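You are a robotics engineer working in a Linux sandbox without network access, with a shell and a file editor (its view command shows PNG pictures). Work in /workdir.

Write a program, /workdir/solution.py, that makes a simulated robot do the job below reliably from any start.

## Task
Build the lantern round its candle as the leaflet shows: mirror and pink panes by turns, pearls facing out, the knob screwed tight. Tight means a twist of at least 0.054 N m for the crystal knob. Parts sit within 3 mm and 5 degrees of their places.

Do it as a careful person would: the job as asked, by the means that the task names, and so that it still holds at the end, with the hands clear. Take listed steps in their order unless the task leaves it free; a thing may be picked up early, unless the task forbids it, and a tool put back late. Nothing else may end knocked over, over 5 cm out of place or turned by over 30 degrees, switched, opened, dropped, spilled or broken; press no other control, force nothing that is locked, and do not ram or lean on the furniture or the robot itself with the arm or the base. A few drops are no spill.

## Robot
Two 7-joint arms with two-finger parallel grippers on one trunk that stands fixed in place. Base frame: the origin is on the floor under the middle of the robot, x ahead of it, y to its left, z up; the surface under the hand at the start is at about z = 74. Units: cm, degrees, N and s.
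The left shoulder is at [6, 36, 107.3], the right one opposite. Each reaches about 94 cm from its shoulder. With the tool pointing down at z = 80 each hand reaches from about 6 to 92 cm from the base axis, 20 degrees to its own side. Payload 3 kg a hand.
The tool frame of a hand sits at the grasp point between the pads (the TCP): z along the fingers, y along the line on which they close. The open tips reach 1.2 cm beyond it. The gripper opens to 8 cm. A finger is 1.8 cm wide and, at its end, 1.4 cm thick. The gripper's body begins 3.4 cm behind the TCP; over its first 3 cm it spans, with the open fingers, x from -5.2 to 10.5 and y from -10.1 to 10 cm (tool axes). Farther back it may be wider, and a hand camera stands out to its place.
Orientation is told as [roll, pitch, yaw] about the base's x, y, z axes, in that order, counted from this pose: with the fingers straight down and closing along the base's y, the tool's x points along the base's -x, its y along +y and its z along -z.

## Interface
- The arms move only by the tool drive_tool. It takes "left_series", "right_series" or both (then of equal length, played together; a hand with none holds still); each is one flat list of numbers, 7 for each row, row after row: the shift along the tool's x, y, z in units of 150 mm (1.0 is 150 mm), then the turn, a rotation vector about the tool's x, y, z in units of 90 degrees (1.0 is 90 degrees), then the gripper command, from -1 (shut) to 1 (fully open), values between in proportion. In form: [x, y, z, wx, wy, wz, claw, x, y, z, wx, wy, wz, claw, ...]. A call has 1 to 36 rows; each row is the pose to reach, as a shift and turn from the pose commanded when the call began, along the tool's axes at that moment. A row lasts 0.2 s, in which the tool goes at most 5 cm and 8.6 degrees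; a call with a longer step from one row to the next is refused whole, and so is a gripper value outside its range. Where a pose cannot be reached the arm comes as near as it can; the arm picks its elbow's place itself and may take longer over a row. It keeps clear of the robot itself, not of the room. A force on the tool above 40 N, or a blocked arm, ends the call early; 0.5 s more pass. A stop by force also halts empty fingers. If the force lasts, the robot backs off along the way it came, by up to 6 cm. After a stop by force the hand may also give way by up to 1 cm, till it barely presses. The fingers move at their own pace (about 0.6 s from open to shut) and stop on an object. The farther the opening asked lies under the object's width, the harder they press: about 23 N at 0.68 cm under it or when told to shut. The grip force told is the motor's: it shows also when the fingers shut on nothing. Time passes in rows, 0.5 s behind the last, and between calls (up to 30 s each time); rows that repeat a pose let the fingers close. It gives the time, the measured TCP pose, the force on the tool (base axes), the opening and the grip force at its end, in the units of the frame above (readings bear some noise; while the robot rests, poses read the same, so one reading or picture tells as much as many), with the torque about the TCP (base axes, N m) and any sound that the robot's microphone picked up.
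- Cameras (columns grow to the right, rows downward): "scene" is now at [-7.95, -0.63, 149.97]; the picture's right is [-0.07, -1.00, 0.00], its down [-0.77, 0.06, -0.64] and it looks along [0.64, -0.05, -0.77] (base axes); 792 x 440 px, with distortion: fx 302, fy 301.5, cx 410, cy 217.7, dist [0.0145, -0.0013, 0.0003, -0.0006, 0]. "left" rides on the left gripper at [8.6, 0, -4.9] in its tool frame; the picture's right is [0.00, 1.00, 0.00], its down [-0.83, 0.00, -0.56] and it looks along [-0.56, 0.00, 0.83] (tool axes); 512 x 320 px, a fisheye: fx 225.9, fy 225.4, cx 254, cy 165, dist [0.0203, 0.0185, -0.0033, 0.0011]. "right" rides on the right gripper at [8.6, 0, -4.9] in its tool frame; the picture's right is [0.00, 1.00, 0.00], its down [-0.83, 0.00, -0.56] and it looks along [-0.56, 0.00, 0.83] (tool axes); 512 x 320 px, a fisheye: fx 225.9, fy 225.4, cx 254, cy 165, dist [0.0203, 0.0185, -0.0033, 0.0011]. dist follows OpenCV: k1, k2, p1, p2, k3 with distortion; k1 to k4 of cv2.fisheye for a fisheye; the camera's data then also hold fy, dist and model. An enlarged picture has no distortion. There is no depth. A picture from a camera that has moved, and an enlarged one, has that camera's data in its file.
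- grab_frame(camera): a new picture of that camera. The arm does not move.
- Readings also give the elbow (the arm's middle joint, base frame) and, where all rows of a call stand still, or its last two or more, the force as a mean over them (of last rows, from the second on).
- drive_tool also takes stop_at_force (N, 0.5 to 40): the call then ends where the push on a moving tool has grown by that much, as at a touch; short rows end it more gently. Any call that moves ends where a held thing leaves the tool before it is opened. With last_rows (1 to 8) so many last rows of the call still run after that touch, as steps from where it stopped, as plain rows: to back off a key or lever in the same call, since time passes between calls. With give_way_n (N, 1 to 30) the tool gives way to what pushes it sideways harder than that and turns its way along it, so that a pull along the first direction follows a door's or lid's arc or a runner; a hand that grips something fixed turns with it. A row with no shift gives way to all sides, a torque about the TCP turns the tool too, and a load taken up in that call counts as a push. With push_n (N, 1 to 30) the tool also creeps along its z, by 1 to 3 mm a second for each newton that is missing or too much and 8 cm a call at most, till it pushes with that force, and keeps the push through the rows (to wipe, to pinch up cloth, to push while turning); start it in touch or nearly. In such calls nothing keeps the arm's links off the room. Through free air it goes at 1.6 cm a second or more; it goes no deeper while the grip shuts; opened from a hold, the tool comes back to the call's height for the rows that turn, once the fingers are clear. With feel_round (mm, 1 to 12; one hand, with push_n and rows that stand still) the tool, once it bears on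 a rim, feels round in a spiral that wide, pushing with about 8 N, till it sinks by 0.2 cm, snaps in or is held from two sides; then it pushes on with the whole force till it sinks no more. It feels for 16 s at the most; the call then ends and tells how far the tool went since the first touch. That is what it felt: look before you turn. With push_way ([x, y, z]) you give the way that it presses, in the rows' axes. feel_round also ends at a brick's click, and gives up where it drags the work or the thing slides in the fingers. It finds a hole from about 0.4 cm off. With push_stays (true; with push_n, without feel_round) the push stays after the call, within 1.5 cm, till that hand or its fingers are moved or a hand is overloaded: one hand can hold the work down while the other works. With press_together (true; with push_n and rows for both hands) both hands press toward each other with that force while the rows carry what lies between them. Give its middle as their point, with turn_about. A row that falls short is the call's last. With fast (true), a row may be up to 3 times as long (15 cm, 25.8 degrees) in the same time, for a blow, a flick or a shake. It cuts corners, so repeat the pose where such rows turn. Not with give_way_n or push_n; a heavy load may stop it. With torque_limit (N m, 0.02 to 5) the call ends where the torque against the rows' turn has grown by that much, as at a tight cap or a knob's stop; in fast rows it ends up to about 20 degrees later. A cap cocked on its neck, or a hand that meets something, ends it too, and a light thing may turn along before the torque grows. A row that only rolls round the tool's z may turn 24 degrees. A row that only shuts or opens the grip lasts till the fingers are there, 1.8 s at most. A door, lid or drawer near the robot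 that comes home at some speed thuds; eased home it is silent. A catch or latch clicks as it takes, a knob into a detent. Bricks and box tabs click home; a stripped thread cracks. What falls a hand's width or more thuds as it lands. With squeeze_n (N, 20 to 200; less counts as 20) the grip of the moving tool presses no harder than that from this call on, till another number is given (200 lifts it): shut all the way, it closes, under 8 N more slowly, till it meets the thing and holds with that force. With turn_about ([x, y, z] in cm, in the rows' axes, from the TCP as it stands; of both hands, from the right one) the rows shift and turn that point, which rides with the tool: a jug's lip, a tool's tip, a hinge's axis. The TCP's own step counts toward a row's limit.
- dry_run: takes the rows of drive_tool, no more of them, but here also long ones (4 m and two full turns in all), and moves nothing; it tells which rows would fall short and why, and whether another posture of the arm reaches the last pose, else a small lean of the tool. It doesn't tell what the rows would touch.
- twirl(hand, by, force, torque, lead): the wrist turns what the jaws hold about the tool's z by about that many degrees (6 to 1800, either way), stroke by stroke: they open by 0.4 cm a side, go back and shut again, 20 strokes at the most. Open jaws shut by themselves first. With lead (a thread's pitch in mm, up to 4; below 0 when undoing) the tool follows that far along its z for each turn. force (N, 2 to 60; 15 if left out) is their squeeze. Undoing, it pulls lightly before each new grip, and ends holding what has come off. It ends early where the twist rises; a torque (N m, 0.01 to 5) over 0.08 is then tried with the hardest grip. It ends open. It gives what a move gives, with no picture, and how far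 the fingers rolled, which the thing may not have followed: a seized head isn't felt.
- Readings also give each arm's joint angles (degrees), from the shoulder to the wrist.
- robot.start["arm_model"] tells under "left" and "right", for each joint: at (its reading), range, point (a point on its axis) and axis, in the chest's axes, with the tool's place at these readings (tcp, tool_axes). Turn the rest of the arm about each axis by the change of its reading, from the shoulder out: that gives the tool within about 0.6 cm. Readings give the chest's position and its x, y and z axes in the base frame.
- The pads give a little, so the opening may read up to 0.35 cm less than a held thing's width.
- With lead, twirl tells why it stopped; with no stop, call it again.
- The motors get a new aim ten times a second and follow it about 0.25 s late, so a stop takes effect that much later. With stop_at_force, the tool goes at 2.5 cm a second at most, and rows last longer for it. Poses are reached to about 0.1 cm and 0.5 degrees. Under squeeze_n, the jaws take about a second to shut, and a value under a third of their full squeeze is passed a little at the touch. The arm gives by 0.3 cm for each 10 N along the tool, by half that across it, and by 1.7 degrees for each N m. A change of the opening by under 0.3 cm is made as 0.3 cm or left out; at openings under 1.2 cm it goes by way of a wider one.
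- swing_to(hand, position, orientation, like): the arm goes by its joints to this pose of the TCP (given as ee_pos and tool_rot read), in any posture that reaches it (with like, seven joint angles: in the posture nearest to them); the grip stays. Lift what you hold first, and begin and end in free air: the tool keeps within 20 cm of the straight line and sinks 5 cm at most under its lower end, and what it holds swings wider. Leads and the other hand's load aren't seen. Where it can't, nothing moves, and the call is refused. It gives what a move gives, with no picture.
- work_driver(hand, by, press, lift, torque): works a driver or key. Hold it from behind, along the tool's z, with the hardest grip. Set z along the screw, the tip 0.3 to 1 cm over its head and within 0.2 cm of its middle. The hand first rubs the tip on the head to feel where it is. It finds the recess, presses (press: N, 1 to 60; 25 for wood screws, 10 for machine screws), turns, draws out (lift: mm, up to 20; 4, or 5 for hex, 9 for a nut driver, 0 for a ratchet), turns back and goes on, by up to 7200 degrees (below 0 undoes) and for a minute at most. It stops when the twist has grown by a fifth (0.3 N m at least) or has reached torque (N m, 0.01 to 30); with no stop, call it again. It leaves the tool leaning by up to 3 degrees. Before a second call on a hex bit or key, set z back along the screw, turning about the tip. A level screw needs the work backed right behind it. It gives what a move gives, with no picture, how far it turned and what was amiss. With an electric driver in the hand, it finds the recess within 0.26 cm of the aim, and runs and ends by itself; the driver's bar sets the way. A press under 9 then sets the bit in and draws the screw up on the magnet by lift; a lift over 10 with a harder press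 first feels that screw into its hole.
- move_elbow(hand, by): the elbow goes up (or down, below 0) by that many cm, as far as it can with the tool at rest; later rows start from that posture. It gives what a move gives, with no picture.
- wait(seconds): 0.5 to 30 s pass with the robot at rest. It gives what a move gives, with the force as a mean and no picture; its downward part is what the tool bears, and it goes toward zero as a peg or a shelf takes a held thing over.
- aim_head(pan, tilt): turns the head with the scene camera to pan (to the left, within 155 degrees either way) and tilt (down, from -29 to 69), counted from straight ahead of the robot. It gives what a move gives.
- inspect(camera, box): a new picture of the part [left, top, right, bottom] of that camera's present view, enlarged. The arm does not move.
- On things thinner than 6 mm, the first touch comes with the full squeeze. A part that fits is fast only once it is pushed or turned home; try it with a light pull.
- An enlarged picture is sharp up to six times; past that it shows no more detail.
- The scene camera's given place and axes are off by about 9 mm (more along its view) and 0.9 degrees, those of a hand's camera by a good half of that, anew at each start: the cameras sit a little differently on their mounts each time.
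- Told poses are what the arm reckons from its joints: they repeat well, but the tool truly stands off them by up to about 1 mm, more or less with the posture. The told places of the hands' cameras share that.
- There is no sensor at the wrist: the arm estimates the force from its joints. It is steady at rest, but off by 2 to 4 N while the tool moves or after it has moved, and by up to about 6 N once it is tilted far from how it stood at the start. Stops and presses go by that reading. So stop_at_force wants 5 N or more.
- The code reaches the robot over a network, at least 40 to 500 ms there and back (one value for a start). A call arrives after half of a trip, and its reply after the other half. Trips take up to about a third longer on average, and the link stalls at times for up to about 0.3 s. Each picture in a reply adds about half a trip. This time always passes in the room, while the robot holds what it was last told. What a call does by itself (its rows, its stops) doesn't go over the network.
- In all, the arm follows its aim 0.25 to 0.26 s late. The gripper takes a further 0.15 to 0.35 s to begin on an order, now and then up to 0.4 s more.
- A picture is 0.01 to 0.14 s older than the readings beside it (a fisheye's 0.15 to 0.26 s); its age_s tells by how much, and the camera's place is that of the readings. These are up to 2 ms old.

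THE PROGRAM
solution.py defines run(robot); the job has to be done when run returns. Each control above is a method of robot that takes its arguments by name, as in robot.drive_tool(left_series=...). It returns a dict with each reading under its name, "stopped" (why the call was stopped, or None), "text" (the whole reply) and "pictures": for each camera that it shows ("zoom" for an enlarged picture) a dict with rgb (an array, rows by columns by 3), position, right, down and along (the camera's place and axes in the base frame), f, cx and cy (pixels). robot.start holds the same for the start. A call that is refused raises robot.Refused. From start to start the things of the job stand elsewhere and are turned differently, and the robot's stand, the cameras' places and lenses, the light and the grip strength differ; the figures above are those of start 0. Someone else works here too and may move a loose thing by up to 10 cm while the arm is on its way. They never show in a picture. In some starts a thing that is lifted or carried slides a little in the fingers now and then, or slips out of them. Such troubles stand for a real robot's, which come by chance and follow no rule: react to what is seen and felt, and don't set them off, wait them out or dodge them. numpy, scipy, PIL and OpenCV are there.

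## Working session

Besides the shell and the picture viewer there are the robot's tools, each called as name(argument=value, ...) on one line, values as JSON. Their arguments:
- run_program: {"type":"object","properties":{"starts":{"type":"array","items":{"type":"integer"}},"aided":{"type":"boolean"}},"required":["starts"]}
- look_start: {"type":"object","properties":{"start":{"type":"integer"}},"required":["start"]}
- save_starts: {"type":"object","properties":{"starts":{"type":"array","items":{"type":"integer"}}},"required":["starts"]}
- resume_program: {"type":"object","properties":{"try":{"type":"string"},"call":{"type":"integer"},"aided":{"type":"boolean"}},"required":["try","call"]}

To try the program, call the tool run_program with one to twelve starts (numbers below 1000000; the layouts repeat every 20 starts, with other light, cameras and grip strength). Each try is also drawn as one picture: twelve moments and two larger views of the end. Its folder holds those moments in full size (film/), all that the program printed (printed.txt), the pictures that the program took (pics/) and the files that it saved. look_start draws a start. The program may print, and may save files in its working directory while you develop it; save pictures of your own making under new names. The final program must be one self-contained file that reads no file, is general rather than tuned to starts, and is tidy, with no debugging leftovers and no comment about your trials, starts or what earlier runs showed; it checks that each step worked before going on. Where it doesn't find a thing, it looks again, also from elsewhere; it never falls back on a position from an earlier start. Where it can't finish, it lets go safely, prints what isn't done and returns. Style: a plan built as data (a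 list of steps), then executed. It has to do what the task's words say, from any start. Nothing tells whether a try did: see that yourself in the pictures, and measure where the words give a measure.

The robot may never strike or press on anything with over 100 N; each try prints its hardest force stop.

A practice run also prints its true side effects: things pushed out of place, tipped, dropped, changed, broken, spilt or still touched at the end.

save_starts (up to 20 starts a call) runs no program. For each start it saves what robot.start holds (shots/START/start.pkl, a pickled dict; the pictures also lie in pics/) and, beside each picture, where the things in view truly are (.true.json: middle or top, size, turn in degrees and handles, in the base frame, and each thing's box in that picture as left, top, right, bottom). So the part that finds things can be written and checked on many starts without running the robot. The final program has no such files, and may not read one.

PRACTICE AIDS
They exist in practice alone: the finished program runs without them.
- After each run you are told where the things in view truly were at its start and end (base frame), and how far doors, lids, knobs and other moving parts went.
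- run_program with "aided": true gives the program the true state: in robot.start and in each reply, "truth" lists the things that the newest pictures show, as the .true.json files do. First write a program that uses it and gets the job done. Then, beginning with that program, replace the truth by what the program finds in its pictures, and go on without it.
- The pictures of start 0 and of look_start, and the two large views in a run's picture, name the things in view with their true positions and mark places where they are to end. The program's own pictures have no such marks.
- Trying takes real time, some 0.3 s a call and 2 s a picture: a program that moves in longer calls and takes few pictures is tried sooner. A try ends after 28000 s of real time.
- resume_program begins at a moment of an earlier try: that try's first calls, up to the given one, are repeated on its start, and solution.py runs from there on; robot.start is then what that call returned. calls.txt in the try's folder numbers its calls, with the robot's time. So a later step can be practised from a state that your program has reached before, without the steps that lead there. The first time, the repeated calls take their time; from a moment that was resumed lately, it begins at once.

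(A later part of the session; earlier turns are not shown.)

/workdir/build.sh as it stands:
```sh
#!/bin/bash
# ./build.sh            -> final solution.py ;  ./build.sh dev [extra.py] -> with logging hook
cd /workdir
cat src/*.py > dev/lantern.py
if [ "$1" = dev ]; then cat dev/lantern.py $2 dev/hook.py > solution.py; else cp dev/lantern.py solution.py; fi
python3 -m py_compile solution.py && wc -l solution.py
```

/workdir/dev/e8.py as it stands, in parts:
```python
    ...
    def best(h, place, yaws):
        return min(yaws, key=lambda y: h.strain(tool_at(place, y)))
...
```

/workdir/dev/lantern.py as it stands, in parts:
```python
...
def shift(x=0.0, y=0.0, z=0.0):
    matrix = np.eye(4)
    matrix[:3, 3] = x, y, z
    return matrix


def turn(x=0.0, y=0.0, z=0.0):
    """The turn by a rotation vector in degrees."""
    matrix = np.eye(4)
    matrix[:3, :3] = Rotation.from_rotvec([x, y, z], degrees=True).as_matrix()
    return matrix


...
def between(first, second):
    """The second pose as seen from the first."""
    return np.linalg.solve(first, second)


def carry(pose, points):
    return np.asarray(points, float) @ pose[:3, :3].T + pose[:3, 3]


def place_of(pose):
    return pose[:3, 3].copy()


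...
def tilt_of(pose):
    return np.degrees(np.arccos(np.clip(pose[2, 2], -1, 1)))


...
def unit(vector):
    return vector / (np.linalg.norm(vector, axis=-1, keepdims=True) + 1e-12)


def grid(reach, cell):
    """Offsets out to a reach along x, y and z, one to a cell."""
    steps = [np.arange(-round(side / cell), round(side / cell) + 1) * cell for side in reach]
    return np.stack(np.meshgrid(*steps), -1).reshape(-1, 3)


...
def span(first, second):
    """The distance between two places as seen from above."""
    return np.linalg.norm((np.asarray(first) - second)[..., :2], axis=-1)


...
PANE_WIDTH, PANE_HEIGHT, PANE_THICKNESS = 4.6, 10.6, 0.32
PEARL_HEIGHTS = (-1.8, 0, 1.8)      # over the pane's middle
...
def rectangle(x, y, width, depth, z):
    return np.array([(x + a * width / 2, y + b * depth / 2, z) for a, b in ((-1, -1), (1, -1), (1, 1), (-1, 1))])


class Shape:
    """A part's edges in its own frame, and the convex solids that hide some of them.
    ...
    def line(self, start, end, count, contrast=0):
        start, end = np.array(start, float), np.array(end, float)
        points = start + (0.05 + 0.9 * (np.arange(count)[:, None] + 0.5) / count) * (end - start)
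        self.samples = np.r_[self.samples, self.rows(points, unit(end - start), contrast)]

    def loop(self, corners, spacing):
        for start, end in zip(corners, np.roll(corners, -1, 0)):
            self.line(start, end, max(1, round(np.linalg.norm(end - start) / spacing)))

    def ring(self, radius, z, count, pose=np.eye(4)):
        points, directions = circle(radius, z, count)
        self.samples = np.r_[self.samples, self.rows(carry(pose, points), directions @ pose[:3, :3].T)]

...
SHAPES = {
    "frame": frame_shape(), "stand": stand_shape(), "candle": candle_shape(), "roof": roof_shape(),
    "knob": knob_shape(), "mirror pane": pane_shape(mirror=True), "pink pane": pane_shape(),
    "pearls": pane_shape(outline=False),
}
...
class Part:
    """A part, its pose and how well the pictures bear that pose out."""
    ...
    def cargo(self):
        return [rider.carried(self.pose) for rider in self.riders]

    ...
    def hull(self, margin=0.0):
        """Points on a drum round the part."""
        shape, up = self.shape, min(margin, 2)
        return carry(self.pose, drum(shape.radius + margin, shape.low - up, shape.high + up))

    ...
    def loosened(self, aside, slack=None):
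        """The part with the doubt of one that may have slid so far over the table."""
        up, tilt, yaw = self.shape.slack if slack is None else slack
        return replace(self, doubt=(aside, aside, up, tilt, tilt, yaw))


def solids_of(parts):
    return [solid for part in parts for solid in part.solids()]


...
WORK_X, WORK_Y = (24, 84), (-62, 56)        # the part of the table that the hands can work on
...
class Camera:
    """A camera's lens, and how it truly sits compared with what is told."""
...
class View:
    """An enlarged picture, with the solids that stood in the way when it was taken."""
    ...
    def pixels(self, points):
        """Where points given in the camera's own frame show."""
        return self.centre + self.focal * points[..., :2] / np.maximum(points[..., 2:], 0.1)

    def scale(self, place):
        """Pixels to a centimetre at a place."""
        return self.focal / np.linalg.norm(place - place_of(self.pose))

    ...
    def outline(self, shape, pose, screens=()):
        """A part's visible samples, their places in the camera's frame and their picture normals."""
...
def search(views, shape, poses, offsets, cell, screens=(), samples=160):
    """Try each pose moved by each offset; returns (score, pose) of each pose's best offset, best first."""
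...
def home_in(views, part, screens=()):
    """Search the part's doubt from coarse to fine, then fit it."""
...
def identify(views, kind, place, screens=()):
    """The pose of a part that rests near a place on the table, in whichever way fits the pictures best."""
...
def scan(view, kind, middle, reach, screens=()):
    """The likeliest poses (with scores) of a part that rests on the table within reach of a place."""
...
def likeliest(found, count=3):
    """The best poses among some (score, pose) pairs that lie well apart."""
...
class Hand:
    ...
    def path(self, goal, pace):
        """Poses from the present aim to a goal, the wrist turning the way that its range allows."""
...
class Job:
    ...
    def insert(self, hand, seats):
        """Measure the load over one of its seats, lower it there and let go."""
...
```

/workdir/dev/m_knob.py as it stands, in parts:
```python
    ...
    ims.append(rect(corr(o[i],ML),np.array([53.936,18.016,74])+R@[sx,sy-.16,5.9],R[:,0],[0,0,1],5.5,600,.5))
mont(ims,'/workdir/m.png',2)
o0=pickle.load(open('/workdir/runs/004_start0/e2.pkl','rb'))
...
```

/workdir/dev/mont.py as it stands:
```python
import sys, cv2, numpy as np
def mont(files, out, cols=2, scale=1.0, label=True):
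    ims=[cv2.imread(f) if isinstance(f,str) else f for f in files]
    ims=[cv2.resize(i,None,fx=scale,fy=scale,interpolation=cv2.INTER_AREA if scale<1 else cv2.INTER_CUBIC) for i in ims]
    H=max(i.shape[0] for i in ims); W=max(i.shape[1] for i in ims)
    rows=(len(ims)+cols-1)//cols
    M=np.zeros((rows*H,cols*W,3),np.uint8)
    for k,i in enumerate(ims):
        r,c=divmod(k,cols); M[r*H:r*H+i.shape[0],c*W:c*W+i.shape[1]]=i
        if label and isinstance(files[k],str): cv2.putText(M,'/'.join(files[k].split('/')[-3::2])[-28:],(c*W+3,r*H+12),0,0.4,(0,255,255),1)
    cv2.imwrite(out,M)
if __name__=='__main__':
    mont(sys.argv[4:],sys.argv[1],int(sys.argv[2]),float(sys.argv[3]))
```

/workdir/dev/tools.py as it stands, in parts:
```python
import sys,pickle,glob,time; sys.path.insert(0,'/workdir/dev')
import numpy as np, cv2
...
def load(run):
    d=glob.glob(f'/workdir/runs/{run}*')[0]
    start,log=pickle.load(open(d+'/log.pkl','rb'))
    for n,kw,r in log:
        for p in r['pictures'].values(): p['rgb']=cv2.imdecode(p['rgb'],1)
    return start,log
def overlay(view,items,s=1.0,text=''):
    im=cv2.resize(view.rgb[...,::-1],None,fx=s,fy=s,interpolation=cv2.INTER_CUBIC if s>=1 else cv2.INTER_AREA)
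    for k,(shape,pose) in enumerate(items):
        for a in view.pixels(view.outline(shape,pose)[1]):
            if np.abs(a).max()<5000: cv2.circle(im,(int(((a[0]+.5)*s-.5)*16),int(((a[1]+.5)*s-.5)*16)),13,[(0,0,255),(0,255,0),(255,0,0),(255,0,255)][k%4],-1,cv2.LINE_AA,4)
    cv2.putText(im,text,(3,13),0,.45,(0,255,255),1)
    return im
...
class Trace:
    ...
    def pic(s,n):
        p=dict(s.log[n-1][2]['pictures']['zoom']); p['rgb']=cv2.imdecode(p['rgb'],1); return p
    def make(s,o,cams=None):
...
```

```bash
cd /workdir && cat > /tmp/a.py <<'E'
import sys,os; sys.path.insert(0,'/workdir/dev')
from tools import *
ims=[]; D=[]
for d in sorted(glob.glob('/workdir/runs/016*')):
    T=Trace(os.path.basename(d))
    for f,n,a,o in T.items:
        if f!='drop': continue
        views,things,level,at=T.make(a)
        S=[t for t in things if t.kind=='stand']; F=[t for t in things if t.kind=='frame'][0]
        D.append((os.path.basename(d),n,[ (T.pic(v.n),v.camera.error,v.screens,v.camera.name) for v in views],things,level,at,o))
        print(len(D)-1,os.path.basename(d),n,o['name'][:4],np.array(o['centre']),o['yaw'],o['tilt'],np.array(o['size']),'at',at,'S',carry(np.linalg.inv(S[0].pose),o['centre'])[:2] if S else None,'F %.1f'%span(o['centre'],F.place))
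        ims.append(overlay(views[1],[],0.5,f"{len(D)-1} {o['name'][:4]} {o['tilt']}"))
pickle.dump(D,open('/workdir/dev/drops.pkl','wb'))
mont(ims,'/workdir/m.png',7,1.0)
E
python3 /tmp/a.py
```

```text
0 016_start61 155 mirr [50.8 20.9 81. ] -84.0 39 [ 4.6  0.7 10.6] at [54.46 23.7  98.09] S [2.62 3.37] F 25.5
1 016_start61 178 pink [59.7  4.  79.3] -178.0 11 [ 4.6  0.7 10.6] at [59.31  2.25 98.05] S [-13.45  -6.93] F 6.6
2 016_start61 197 mirr [45.1 32.5 74.3] -177.0 90 [ 4.6  0.7 10.6] at [48.42 24.15 98.04] S [13.71 10.09] F 38.4
3 016_start61 217 pink [47.2 14.6 79.9] -95.0 3 [ 4.6  0.7 10.6] at [47.76 16.25 98.05] S [-3.98  6.42] F 22.0
4 016_start62 156 mirr [58.1 -0.8 74.3] -60.0 90 [ 4.6  0.7 10.6] at [47.1  -4.96 98.12] S [-12.15 -12.6 ] F 12.7
5 016_start62 175 pink [45.8  7.8 79.9] -92.0 3 [ 4.6  0.7 10.6] at [45.82  6.12 98.11] S [-4.02  0.03] F 17.7
6 016_start62 194 mirr [39.9 16.1 79.9] -92.0 0 [ 4.6  0.7 10.6] at [40.24 17.78 98.07] S [4.07 6.23] F 27.3
7 016_start62 214 pink [30.3  7.8 74.3] -95.0 105 [ 4.6  0.7 10.6] at [39.9   9.79 98.15] S [-4.56 15.55] F 25.5
8 016_start63 163 mirr [52.5 10.8 74.3] -20.0 90 [ 4.6  0.7 10.6] at [55.45  6.19 98.1 ] S [-15.07   9.04] F 10.5
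9 016_start63 184 pink [55.9 22.2 80.8] -78.0 37 [ 4.6  0.7 10.6] at [58.6  17.32 98.07] S [-4.64  3.22] F 19.8
10 016_start63 205 mirr [55.6 17.  78.1] 12.0 42 [ 4.6  0.7 10.6] at [55.47 10.15 98.09] S [-9.7   4.72] F 14.7
11 016_start64 159 mirr [44.3 24.1 80.6] -73.0 36 [ 4.6  0.7 10.6] at [46.91 26.72 98.06] S [4.01 3.3 ] F 23.5
12 016_start64 179 pink [44.   9.  74.8] 108.0 90 [ 4.6  0.7 10.6] at [49.61 10.18 98.1 ] S [-10.32   8.15] F 9.3
13 016_start65 156 mirr [60.6 11.9 74.3] -60.0 90 [ 4.6  0.7 10.6] at [55.27  7.83 98.1 ] S [-10.83   1.37] F 14.7
14 016_start65 175 pink [56.5 22.5 78.9] -176.0 90 [ 4.6  0.7 10.6] at [59.49 17.15 98.11] S [0.47 0.21] F 25.3
15 016_start65 195 mirr [62.8  9.7 74.5] 166.0 85 [ 4.6  0.7 10.6] at [56.01 -4.   98.15] S [-13.81   0.38] F 13.0
16 016_start66 157 mirr [62.7 38.2 76.9] -92.0 90 [ 4.6  0.7 10.6] at [57.21 40.17 98.03] S [ 3.79 -5.55] F 31.0
17 016_start66 176 pink [53.9 30.9 80.8] -92.0 37 [ 4.6  0.7 10.6] at [56.91 28.75 98.09] S [-3.6   3.07] F 27.0
18 016_start66 199 mirr [72.6  8.9 80.5] 104.0 0 [ 4.6  0.7 10.6] at [51.05 40.31 98.1 ] S [-25.43 -15.88] F 5.1
19 016_start67 157 mirr [42.2 28.  76.9] -123.0 90 [ 4.6  0.7 10.6] at [43.53 31.94 98.12] S [ 1.56 -0.05] F 28.2
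20 016_start67 176 pink [37.4 24.2 80.8] -109.0 37 [ 4.6  0.7 10.6] at [39.7  21.23 98.16] S [-3.61  3.22] F 26.8
21 016_start67 196 mirr [35.8 16.8 74.3] -106.0 90 [ 4.6  0.7 10.6] at [44.49 12.56 98.11] S [-11.15   2.32] F 22.0
22 016_start69 157 mirr [55.5 27.8 81.3] -83.0 17 [ 4.6  0.7 10.6] at [57.04 29.83 98.06] S [3.82 1.77] F 26.0
23 016_start69 178 pink [59.8 14.1 75.8] 150.0 75 [ 4.6  0.7 10.6] at [55.34  8.32 98.13] S [-10.25  -0.91] F 12.3
24 016_start69 198 mirr [45.8 26.5 75.7] -84.0 109 [ 4.6  0.7 10.6] at [51.12 29.13 98.16] S [ 3.67 11.58] F 27.5
25 016_start70 156 mirr [52.7 19.6 81. ] -87.0 34 [ 4.6  0.7 10.6] at [53.89 13.19 98.23] S [-1.67  3.53] F 21.2
26 016_start70 177 pink [56.3 10.6 74.3] -93.0 90 [ 4.6  0.7 10.6] at [55.    9.46 98.17] S [-10.64  -0.06] F 12.1
27 016_start70 198 mirr [59.5  0.6 80.5] 116.0 0 [ 4.6  0.7 10.6] at [50.26 26.95 98.18] S [-20.6   -3.35] F 4.9
28 016_start70 218 pink [42.2 17.4 75.3] -91.0 104 [ 4.6  0.7 10.6] at [50.29 18.96 98.2 ] S [-3.91 14.08] F 22.8
```

View /workdir/m.png

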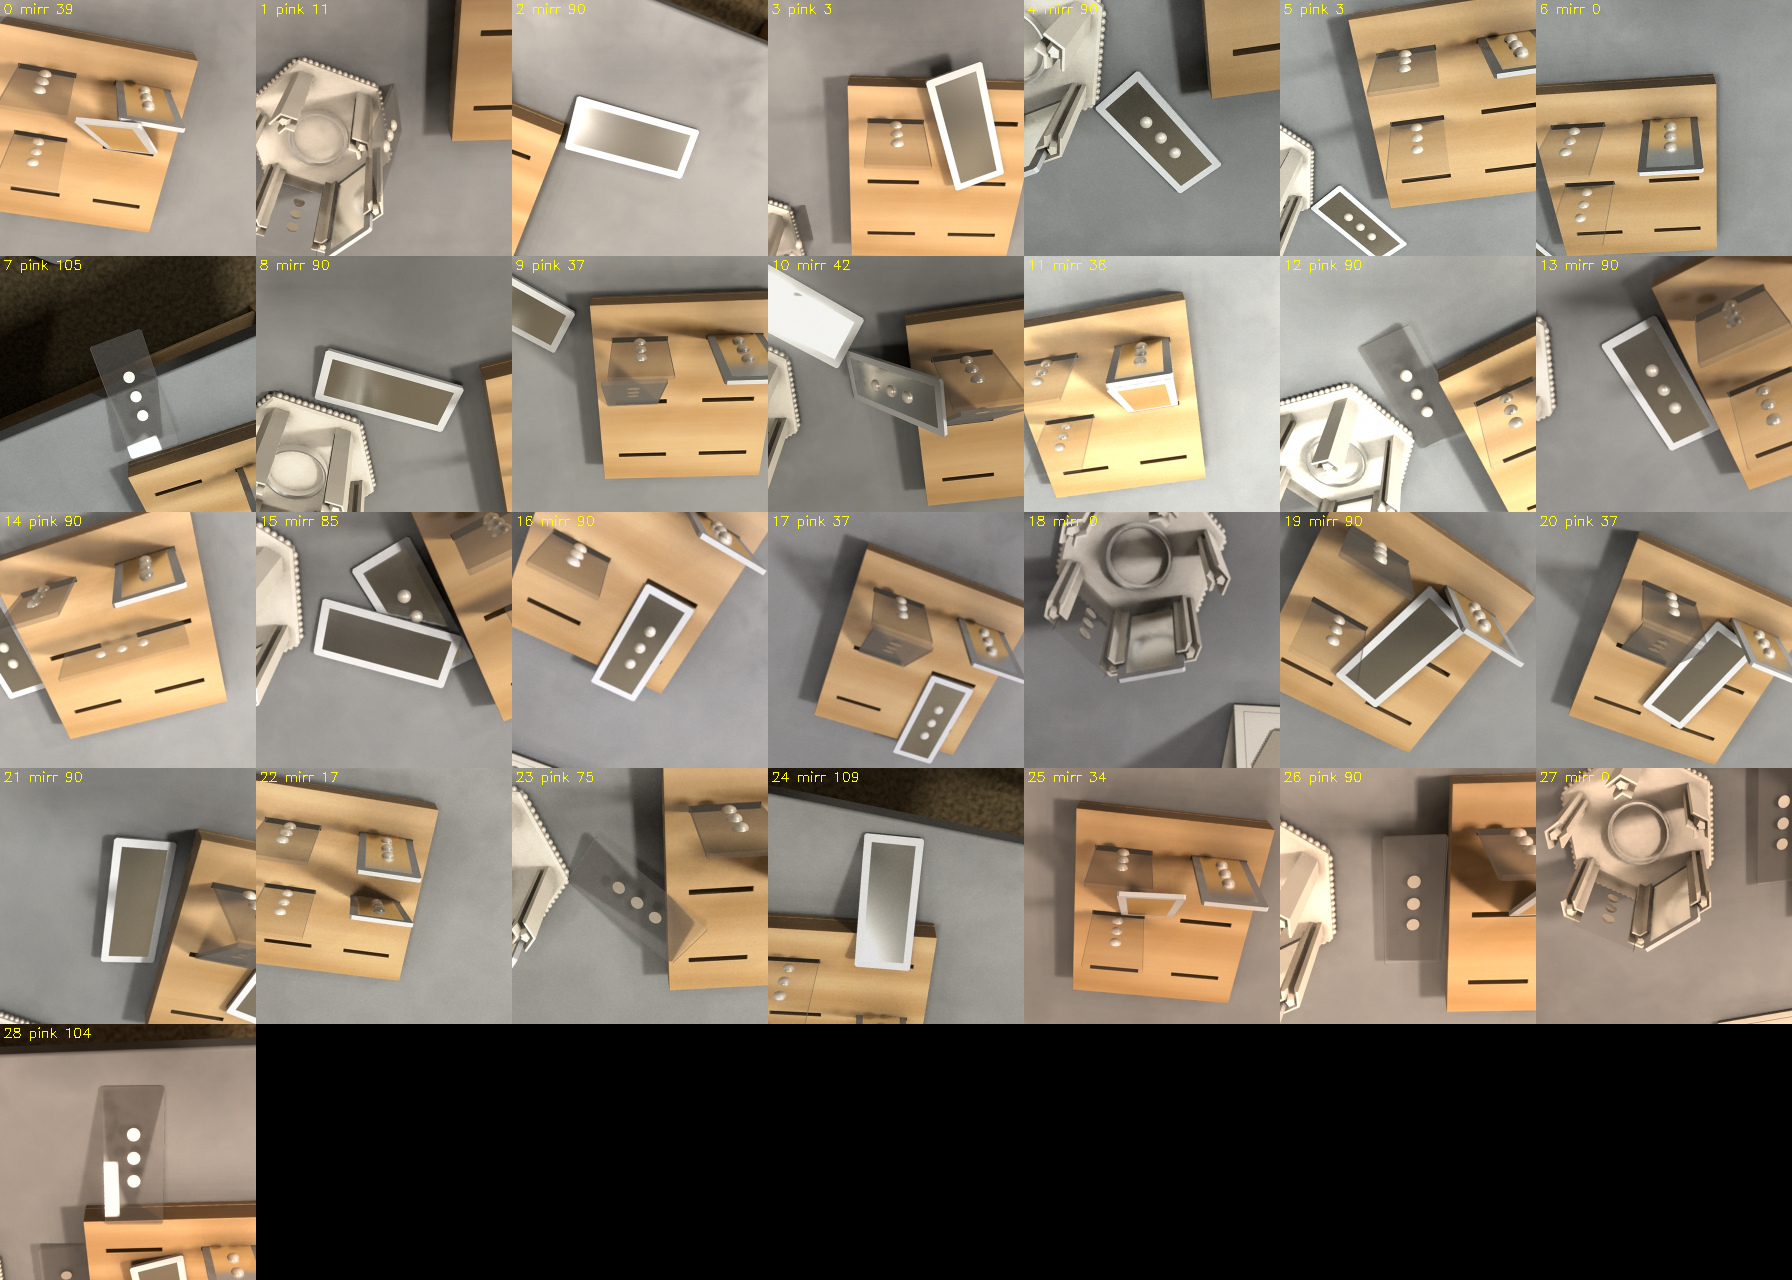

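```bash
cd /workdir
cat > dev/strays.py <<'E'
import sys,os; sys.path.insert(0,'/workdir/dev')
from tools import *
import lantern
from multiprocessing import Pool
D=pickle.load(open('/workdir/dev/drops.pkl','rb'))
def fallen(mirror):
    def resting(level, tilt, period):
        return [shift(z=level + PANE_HEIGHT / 2 * np.cos(np.radians(tilt)) + 0.16) @ turn(z=yaw) @ turn(x=-tilt) for yaw in range(0, period, 8)]
    rests = [r for level, tilt in ((0, 90), (0, 72), (0, 48), (2.6, 90), (2.6, 37), (2.6, 18)) for r in resting(level, tilt, 180 if tilt == 90 else 360)]
    s = Shape(5.8, -5.3, 5.3, rests, (0.8, 12, 5), blur=0.05)
    up = turn(x=90)
    s.loop(carry(up, rectangle(0, 0, 4.6, 10.6, 0.16)), 0.4)
    if mirror: s.loop(carry(up, rectangle(0, 0, 3.4, 9.4, 0.16)), 0.4)
    else:
        for z in PEARL_HEIGHTS: s.ring(0.49, 0, 20, shift(z=z) @ up)
    return s
SHAPES['fm']=fallen(True); SHAPES['fp']=fallen(False)
def one(i):
    run,n,pics,things,level,at,o=D[i]
    views=[]
    for p,e,sc,name in pics:
        c=Camera(name,p); c.error=e; c.doubt=0; views.append(View(p,c,sc))
    kind='fm' if 'mirror' in o['name'] else 'fp'; t0=time.time()
    screens=solids_of(things); mid=np.array([*o['centre'][:2],level])+[1.3,-2.1,0]
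    found=scan(views[0],kind,mid,13,screens); t1=time.time()
    txt=f"{i} {kind} tilt {o['tilt']} scan {t1-t0:.0f}s "; best=[]
    for pose in likeliest(found,3):
        sc=[s for s,p in found if p is pose][0]
        p=identify(views[1:],kind,(*pose[:2,3],level),screens) if span(place_of(pose),o['centre'])<4 else None
        txt+=f"| {sc:.2f} d{span(place_of(pose),o['centre']):.1f} t{tilt_of(pose):.0f}"+(f" -> {p.share:.2f}/{p.count} e{np.linalg.norm(p.place-o['centre']):.2f} t{tilt_of(p.pose):.0f} " if p else ' ')
        if p: best.append(p)
    print(txt,f'{time.time()-t1:.0f}s',flush=True)
    return overlay(views[1],[(p.shape,p.pose) for p in sorted(best,key=lambda p:-p.share)[:1]],0.5,str(i))
idx=[i for i in range(len(D)) if i not in (3,5,6,18,27)]
with Pool(2) as P: ims=P.map(one,idx,1)
mont(ims,'/workdir/m.png',6,1.0)
E
./build.sh dev dev/trace.py; time python3 dev/strays.py
```

```text
1487 solution.py
1 fp tilt 11 scan 4s | 0.52 d16.8 t37 | 0.50 d8.2 t90 | 0.48 d9.4 t90  0s
0 fm tilt 39 scan 4s | 0.59 d5.2 t18 | 0.55 d6.0 t90 | 0.53 d8.2 t90  0s
2 fm tilt 90 scan 6s | 0.71 d14.3 t90 | 0.70 d12.9 t90 | 0.64 d9.4 t18  0s
7 fp tilt 105 scan 4s | 0.65 d5.4 t37 | 0.58 d8.0 t37 | 0.55 d14.2 t90  0s
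4 fm tilt 90 scan 7s | 0.67 d0.4 t90 -> 1.00/276 e0.08 t90 | 0.67 d3.6 t18 -> 0.86/276 e0.54 t90 | 0.54 d16.5 t48  4s
9 fp tilt 37 scan 4s | 0.72 d8.1 t18 | 0.64 d12.2 t18 | 0.56 d10.3 t72  0s
10 fm tilt 42 scan 3s | 0.70 d9.6 t90 | 0.65 d8.2 t18 | 0.61 d12.3 t18  0s
8 fm tilt 90 scan 7s | 0.68 d0.6 t90 -> 1.00/276 e0.35 t90 | 0.63 d1.0 t90 -> 1.00/276 e0.35 t90 | 0.59 d6.0 t18  4s
11 fm tilt 36 scan 4s | 0.53 d3.3 t72 -> 0.63/275 e2.40 t25 | 0.52 d5.0 t72 | 0.47 d7.1 t37  2s
12 fp tilt 90 scan 6s | 0.64 d11.1 t90 | 0.61 d7.7 t90 | 0.49 d9.2 t90  0s
14 fp tilt 90 scan 4s | 0.61 d7.2 t90 | 0.57 d6.9 t72 | 0.57 d8.2 t90  0s
13 fm tilt 90 scan 6s | 0.67 d0.2 t90 -> 0.97/253 e0.05 t90 | 0.58 d1.5 t90 -> 0.96/253 e0.05 t90 | 0.55 d6.2 t90  4s
15 fm tilt 85 scan 5s | 0.68 d0.4 t90 -> 1.00/276 e0.31 t85 | 0.62 d7.9 t90 | 0.58 d8.7 t90  2s
16 fm tilt 90 scan 4s | 0.67 d2.9 t48 -> 0.94/276 e0.21 t90 | 0.65 d0.2 t90 -> 0.94/276 e0.21 t90 | 0.44 d16.5 t37  4s
17 fp tilt 37 scan 4s | 0.67 d6.2 t90 | 0.60 d13.2 t90 | 0.59 d1.6 t90 -> 1.00/22 e5.56 t84  2s
20 fp tilt 37 scan 4s | 0.63 d1.6 t18 -> 0.52/268 e2.17 t22 | 0.60 d6.8 t72 | 0.58 d6.3 t37  2s
19 fm tilt 90 scan 7s | 0.65 d0.4 t72 -> 0.99/261 e0.40 t90 | 0.57 d4.2 t18 | 0.53 d4.6 t72  2s
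21 fm tilt 90 scan 6s | 0.60 d11.6 t37 | 0.56 d0.2 t90 -> 0.94/262 e0.41 t90 | 0.51 d7.3 t37  2s
22 fm tilt 17 scan 4s | 0.58 d8.9 t90 | 0.57 d11.4 t90 | 0.54 d2.4 t72 -> 0.80/254 e0.12 t17  2s
23 fp tilt 75 scan 6s | 0.57 d12.1 t90 | 0.51 d4.9 t37 | 0.45 d10.6 t18  0s
24 fm tilt 109 scan 6s | 0.62 d9.5 t90 | 0.55 d1.0 t72 -> 0.96/276 e0.25 t71 | 0.50 d13.0 t18  2s
25 fm tilt 34 scan 4s | 0.68 d8.5 t90 | 0.66 d6.8 t90 | 0.66 d9.1 t90  0s
28 fp tilt 104 scan 5s | 0.64 d13.7 t72 | 0.57 d5.7 t37 | 0.57 d4.6 t37  0s
26 fp tilt 90 scan 6s | 0.61 d10.1 t90 | 0.55 d7.1 t37 | 0.44 d0.2 t90 -> 0.81/239 e0.22 t91  2s
real	1m17.226s
user	2m31.433s
sys	0m1.126s
```

View /workdir/m.png

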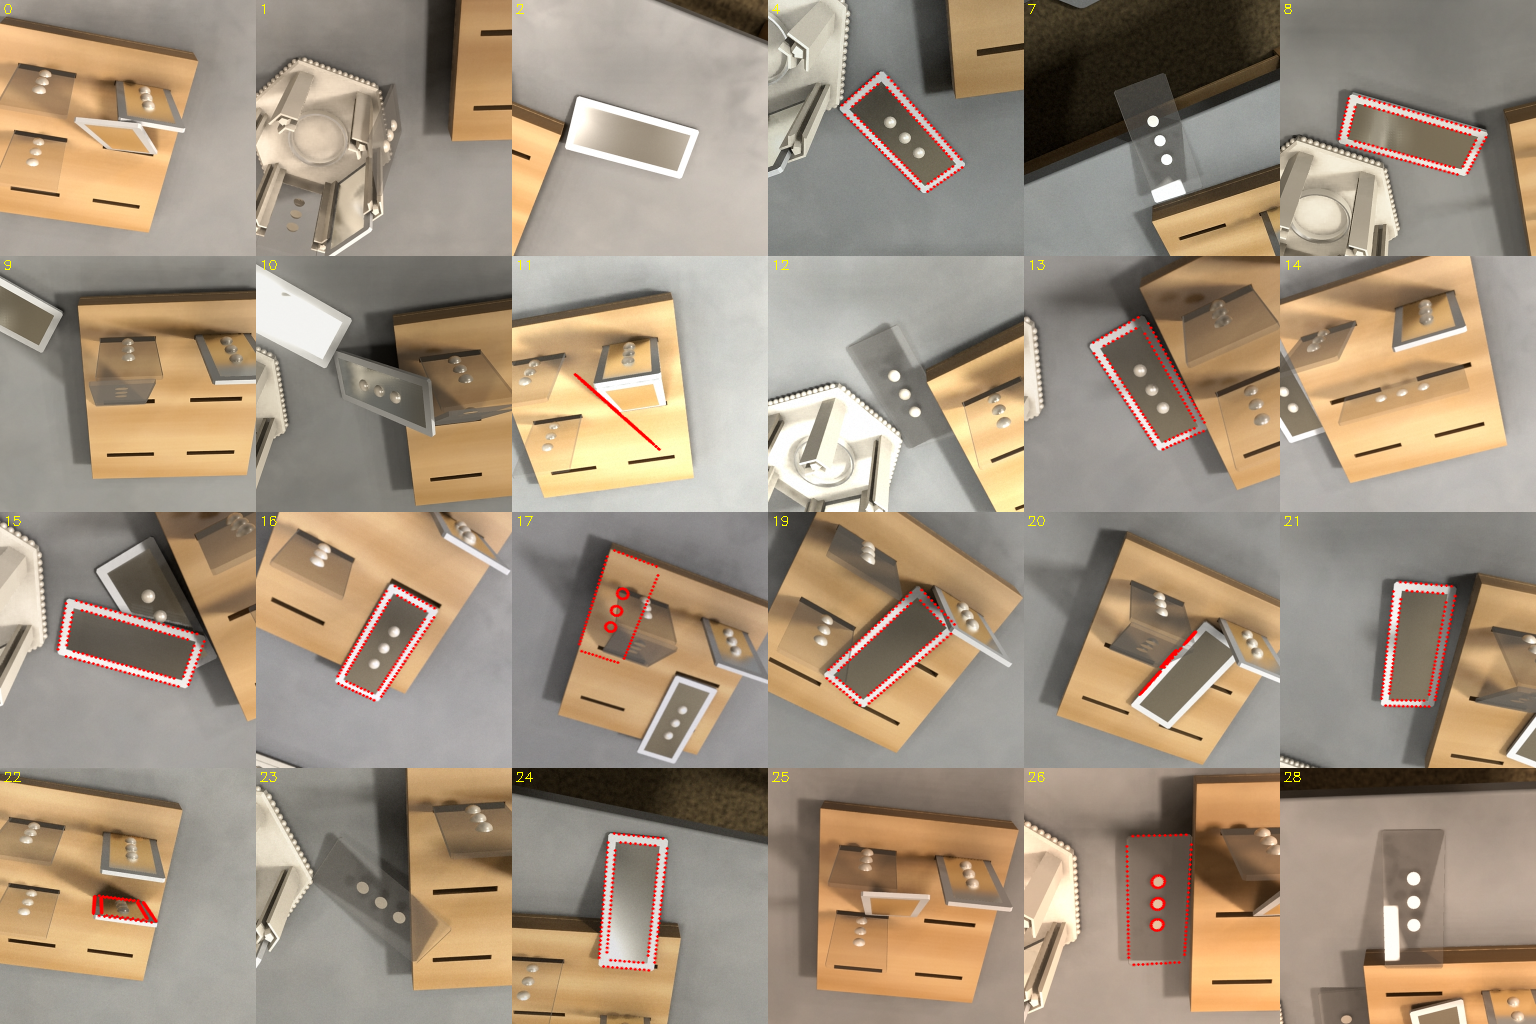

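```bash
cd /workdir && cat > dev/strays.py <<'E'
import sys,os; sys.path.insert(0,'/workdir/dev')
from tools import *
import lantern
from multiprocessing import Pool
D=pickle.load(open('/workdir/dev/drops.pkl','rb'))
def fallen(mirror):
    def resting(level, tilt, period):
        return [shift(z=level + PANE_HEIGHT / 2 * np.cos(np.radians(tilt)) + 0.16) @ turn(z=yaw) @ turn(x=-tilt) for yaw in range(0, period, 8)]
    rests = [r for level, tilt in ((0, 90), (0, 72), (0, 48), (2.6, 90), (2.6, 37), (2.6, 18)) for r in resting(level, tilt, 180 if tilt == 90 else 360)]
    s = Shape(5.8, -5.3, 5.3, rests, (0.8, 12, 5), blur=0.05)
    up = turn(x=90)
    s.loop(carry(up, rectangle(0, 0, 4.6, 10.6, 0.16)), 0.4)
    if mirror: s.loop(carry(up, rectangle(0, 0, 3.4, 9.4, 0.16)), 0.4)
    else:
        for z in PEARL_HEIGHTS: s.ring(0.49, 0, 20, shift(z=z) @ up)
    return s
SHAPES['fm']=fallen(True); SHAPES['fp']=fallen(False)
def erase(view, parts):
    for part in [p for t in parts for p in (t, *t.cargo())]:
        if part.kind == 'frame':
            px = view.pixels(carry(np.linalg.inv(view.pose), part.hull())).astype(np.int32)
            cv2.fillConvexPoly(view.steepness, cv2.convexHull(px), 0)
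        else:
            rows, points, normals = view.outline(part.shape, part.pose); s = view.scale(part.place)
            for p, n in zip(view.pixels(points), normals):
                t = np.array([-n[1], n[0]]) * 0.35 * s
                cv2.line(view.steepness, (p - t).astype(int), (p + t).astype(int), 0, max(2, int(0.3 * s)))
def mscan(views, kind, middle, reach):
    shape, level = SHAPES[kind], middle[2]
    low, high = np.clip([middle[:2] - reach, middle[:2] + reach], *np.transpose([WORK_X, WORK_Y]))
    counts = np.ceil((high - low + 0.1) / (views[0].pose[2, 3] - level) * 4)
    tile, cell = (high - low) / counts, 0.4
    found = []
    for index in product(*map(np.arange, counts)):
        poses = [shift(*low + tile * np.add(index, 0.5), level) @ rest for rest in shape.rests]
        poses = [p for p in poses if min(abs(unit(place_of(between(p, v.pose)))[1]) for v in views) > .15]
        found += search(views, shape, poses, grid((*tile / 2, 0), cell), cell, (), 120)[:2]
    return found
def one(i):
    run,n,pics,things,level,at,o=D[i]
    views=[]
    for p,e,sc,name in pics:
        c=Camera(name,p); c.error=e; c.doubt=0; views.append(View(p,c,sc)); erase(views[-1],things)
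    kind='fm' if 'mirror' in o['name'] else 'fp'; t0=time.time()
    screens=solids_of(things); mid=np.array([*o['centre'][:2],level])+[1.3,-2.1,0]
    found=mscan([views[0],views[2]],kind,mid,13); t1=time.time()
    txt=f"{i} {kind} tilt {o['tilt']} scan {t1-t0:.0f}s "; best=[]
    for pose in likeliest(found,3):
        sc=[s for s,p in found if p is pose][0]
        p=home_in(views[1:],Part(kind,pose).loosened(0.8),screens)
        txt+=f"| {sc:.2f} d{span(place_of(pose),o['centre']):.1f} t{tilt_of(pose):.0f}"+(f" -> {p.share:.2f}/{p.count} e{np.linalg.norm(p.place-o['centre']):.2f} t{tilt_of(p.pose):.0f} " if p else ' ')
        if p: best.append(p)
    print(txt,f'{time.time()-t1:.0f}s',flush=True)
    return overlay(views[1],[(p.shape,p.pose) for p in best[:1]],0.5,str(i))
idx=[i for i in range(len(D)) if i not in (3,5,6,18,27)]
with Pool(2) as P: ims=P.map(one,idx,1)
mont(ims,'/workdir/m.png',6,1.0)
E
time python3 dev/strays.py
```

```text
1 fp tilt 11 scan 4s | 0.12 d15.5 t37 -> 0.42/7 e16.55 t38 | 0.11 d10.3 t18 -> 0.44/205 e9.53 t16 | 0.11 d15.2 t18 -> 0.08/11 e15.59 t19  1s
0 fm tilt 39 scan 4s | 0.37 d0.3 t37 -> 0.70/199 e1.38 t36 | 0.23 d2.5 t18 -> 0.49/276 e1.81 t27 | 0.21 d3.4 t48 -> 0.28/239 e5.05 t45  1s
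2 fm tilt 90 scan 6s | 0.61 d0.1 t90 -> 0.89/276 e0.26 t90 | 0.49 d12.7 t90 -> 0.97/35 e13.10 t85 | 0.38 d2.2 t90 -> 0.68/258 e1.55 t90  1s
4 fm tilt 90 scan 6s | 0.65 d0.1 t90 -> 1.00/276 e0.08 t90 | 0.37 d1.8 t72 -> 0.83/276 e0.71 t87 | 0.28 d4.2 t90 -> 0.60/268 e3.47 t94  1s
7 fp tilt 105 scan 5s | 0.28 d0.1 t90 -> 0.86/268 e0.23 t106 | 0.21 d12.3 t18 -> 0.58/90 e14.06 t6 | 0.17 d7.5 t90 -> 0.24/235 e7.87 t85  1s
8 fm tilt 90 scan 6s | 0.68 d0.1 t90 -> 1.00/276 e0.35 t90 | 0.40 d2.2 t90 -> 0.68/276 e1.41 t90 | 0.36 d3.1 t90 -> 0.68/270 e2.27 t90  1s
9 fp tilt 37 scan 4s | 0.37 d12.0 t90 -> 0.67/190 e13.28 t90 | 0.19 d0.1 t37 -> 0.84/268 e0.18 t37 | 0.18 d6.9 t48 -> 0.31/256 e8.41 t51  1s
10 fm tilt 42 scan 4s | 0.54 d9.3 t90 -> 0.89/226 e9.85 t90 | 0.45 d7.6 t90 -> 0.59/237 e7.91 t94 | 0.36 d0.3 t48 -> 0.97/276 e0.20 t42  1s
11 fm tilt 36 scan 4s | 0.42 d0.1 t37 -> 0.77/260 e0.56 t36 | 0.16 d9.2 t90 -> 1.00/18 e10.84 t86 | 0.15 d2.5 t18 -> 0.41/276 e1.65 t26  1s
12 fp tilt 90 scan 6s | 0.25 d0.1 t90 -> 0.79/238 e0.06 t92 | 0.11 d6.2 t18 -> 0.40/245 e9.09 t24 | 0.10 d11.2 t37 -> 0.44/190 e13.07 t29  1s
13 fm tilt 90 scan 6s | 0.52 d0.1 t90 -> 0.97/253 e0.05 t90 | 0.26 d2.1 t72 -> 0.38/260 e1.47 t63 | 0.25 d4.0 t90 -> 0.37/276 e4.09 t90  1s
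14 fp tilt 90 scan 4s | 0.44 d11.5 t90 -> 0.86/156 e12.25 t90 | 0.23 d11.6 t90 -> 0.54/175 e12.11 t89 | 0.21 d7.0 t37 -> 0.34/268 e7.71 t42  1s
15 fm tilt 85 scan 6s | 0.64 d0.1 t90 -> 1.00/276 e0.31 t95 | 0.39 d2.2 t90 -> 0.73/276 e1.38 t95 | 0.25 d4.2 t90 -> 0.38/276 e4.00 t95  1s
16 fm tilt 90 scan 4s | 0.61 d0.3 t90 -> 0.94/276 e0.21 t90 | 0.33 d3.0 t90 -> 0.59/276 e2.28 t90 | 0.22 d4.2 t90 -> 0.37/276 e4.07 t91  1s
17 fp tilt 37 scan 4s | 0.42 d11.5 t90 -> 0.66/215 e12.15 t89 | 0.23 d9.3 t72 -> 0.29/112 e10.84 t77 | 0.22 d0.1 t37 -> 0.68/268 e0.07 t37  1s
19 fm tilt 90 scan 6s | 0.61 d0.1 t90 -> 0.99/261 e0.40 t90 | 0.39 d1.8 t72 -> 0.62/276 e2.69 t90 | 0.32 d3.7 t90 -> 0.57/276 e3.09 t90  1s
20 fp tilt 37 scan 4s | 0.33 d6.2 t90 -> 0.54/250 e7.01 t90 | 0.27 d0.1 t37 -> 0.70/268 e0.26 t38 | 0.21 d7.1 t90 -> 0.29/190 e8.30 t83  1s
21 fm tilt 90 scan 6s | 0.45 d0.1 t90 -> 0.94/262 e0.41 t90 | 0.32 d12.9 t90 -> 1.00/46 e13.19 t91 | 0.27 d1.4 t72 -> 0.47/265 e1.10 t77  1s
22 fm tilt 17 scan 4s | 0.32 d0.3 t18 -> 0.84/254 e0.31 t17 | 0.19 d4.2 t18 -> 0.47/264 e4.12 t17 | 0.11 d6.6 t72 -> 0.46/115 e8.25 t69  1s
23 fp tilt 75 scan 6s | 0.30 d0.1 t72 -> 0.72/268 e0.12 t75 | 0.14 d9.0 t18 -> 0.43/223 e10.30 t15 | 0.13 d11.0 t18 -> 0.30/104 e12.06 t21  1s
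24 fm tilt 109 scan 6s | 0.52 d0.1 t72 -> 0.96/276 e0.25 t71 | 0.21 d4.3 t72 -> 0.41/276 e4.55 t71 | 0.20 d5.4 t18 -> 0.43/276 e7.45 t7  1s
25 fm tilt 34 scan 4s | 0.44 d0.1 t37 -> 0.84/276 e0.59 t34 | 0.22 d4.6 t37 -> 0.53/276 e5.23 t28 | 0.20 d4.0 t90 -> 0.73/110 e6.54 t90  1s
26 fp tilt 90 scan 6s | 0.35 d0.1 t90 -> 0.80/239 e0.22 t91 | 0.21 d9.4 t37 -> 0.50/123 e11.24 t35 | 0.14 d8.3 t18 -> 0.59/210 e10.50 t17  1s
28 fp tilt 104 scan 6s | 0.36 d0.1 t72 -> 0.93/268 e0.20 t76 | 0.28 d6.7 t18 -> 0.55/190 e9.25 t15 | 0.24 d9.8 t18 -> 0.73/168 e11.73 t13  1s
real	1m18.369s
user	2m28.969s
sys	0m1.936s
```

View /workdir/m.png

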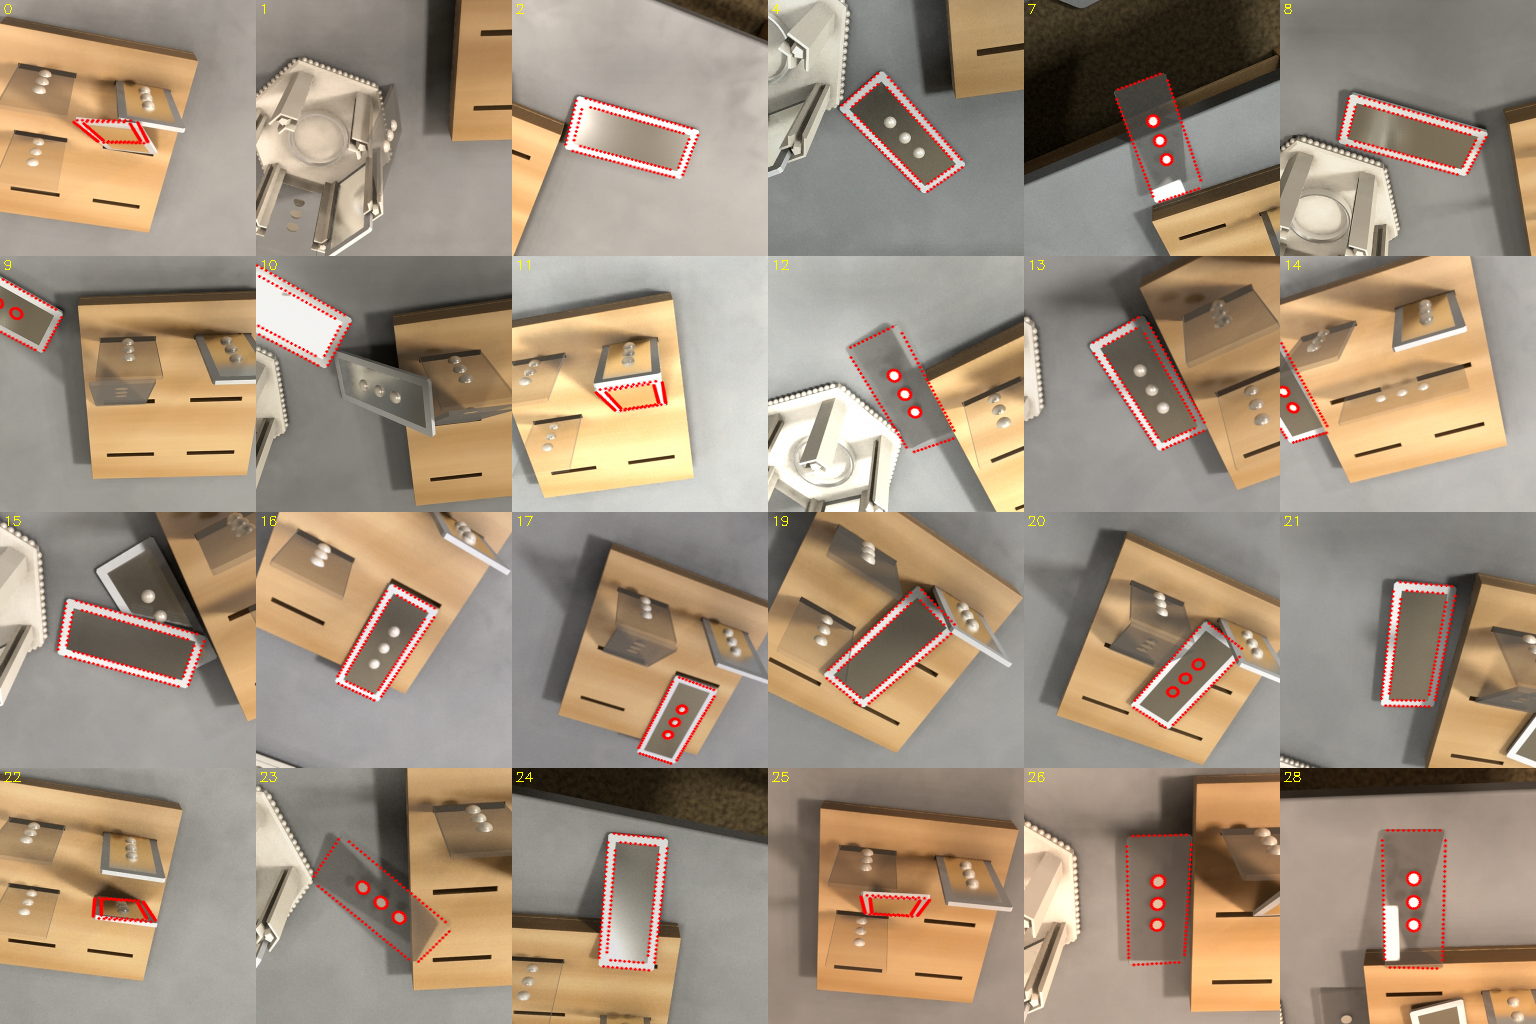

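```bash
cd /workdir
ls runs/017_start71 runs/017_start71/film | head -40; python3 - <<'E'
import pickle,numpy as np
np.set_printoptions(precision=2,suppress=True,linewidth=170)
st=pickle.load(open('/workdir/shots/0/start.pkl','rb'))
m=st['arm_model']['left']
for k,v in m.items(): print(k,np.array(v))
import glob
for d in sorted(glob.glob('/workdir/runs/0*/log.pkl'))[:12]:
    try: s,l=pickle.load(open(d,'rb'))
    except Exception as e: continue
    dr=[x for x in l if x[0]=='dry_run']
    if dr: print(d,len(dr)); [print({k:v for k,v in x[2].items() if k not in('pictures','truth')}) for x in (dr[0],dr[-1],dr[len(dr)//2])]; break
E
python3 dev/seats.py 017
```

```text
runs/017_start71:
calls.txt
film
film.png
log.pkl
out.txt
pics
printed.txt
solution.py
trace.pkl

runs/017_start71/film:
00_0s.png
01_21s.png
02_60s.png
03_81s.png
04_106s.png
05_161s.png
06_201s.png
07_283s.png
08_357s.png
09_442s.png
10_711s.png
11_777s.png
at [ 14.76 -11.48   6.61 134.85   1.56  56.56  20.36]
range [[-164.  164.]
 [ -99.   99.]
 [-164.  164.]
 [   6.  174.]
 [-164.  164.]
 [ -33.  179.]
 [-209.  119.]]
point [[ 6.   36.    0.  ]
 [ 6.   36.    0.  ]
 [-0.08 37.6  30.97]
 [ 7.44 34.64 32.6 ]
 [41.66 21.69 18.32]
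 [41.66 21.69 18.32]
 [49.91 18.63  7.62]]
axis [[ 0.    0.   -1.  ]
 [ 0.25  0.97  0.  ]
 [ 0.19 -0.05 -0.98]
 [ 0.36  0.93  0.02]
 [-0.78  0.29  0.55]
 [ 0.35  0.94  0.  ]
 [-0.   -0.    1.  ]]
slides [False False False False False False False]
tcp [49.92 18.63 -2.38]
tool_axes [[-1.  0. -0.]
 [ 0.  1.  0.]
 [ 0.  0. -1.]]
mirror pane full True 12 min [0.77 0.01 0.28 0.25 0.38] med [0.85 0.04 0.42 0.38 0.45] max [0.94 0.07 0.51 0.5  0.53] 017_start74:197
mirror pane full False 25 min [ 0.52  0.01  0.16 -0.    0.34] med [0.85 0.04 0.32 0.02 0.46] max [0.93 0.13 0.45 0.13 0.54] 017_start81:258
mirror pane empty True 12 min [0.29 0.12 0.13 0.02 0.12] med [0.42 0.71 0.24 0.04 0.17] max [0.51 0.95 0.36 0.07 0.21] 017_start78:162
mirror pane empty False 24 min [ 0.25  0.15  0.16 -0.    0.14] med [0.42 0.75 0.26 0.06 0.21] max [0.62 1.41 0.37 0.14 0.29] 017_start78:192
pink pane full True 23 min [0.6  0.02 0.3  0.28 0.22] med [0.72 0.04 0.4  0.36 0.3 ] max [0.78 0.09 0.49 0.54 0.38] 017_start72:292
pink pane full False 13 min [0.65 0.03 0.35 0.37 0.31] med [0.77 0.05 0.42 0.44 0.33] max [0.85 0.09 0.46 0.58 0.39] 017_start76:237
pink pane empty True 23 min [ 0.37  0.2   0.1  -0.    0.1 ] med [0.48 0.6  0.26 0.07 0.15] max [0.56 1.01 0.33 0.13 0.19] 017_start78:222
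pink pane empty False 13 min [0.27 0.26 0.18 0.01 0.07] med [0.45 0.68 0.28 0.09 0.15] max [0.53 1.32 0.31 0.26 0.2 ] 017_start73:252
```

```bash
cd /workdir && python3 dev/mont.py m.png 2 1.0 runs/017_start71/film/05_161s.png runs/017_start71/film/07_283s.png runs/017_start71/film/10_711s.png runs/017_start71/film/09_442s.png; grep -l dry_run runs/*/calls.txt | head
```

```text
runs/006_start1/calls.txt
```

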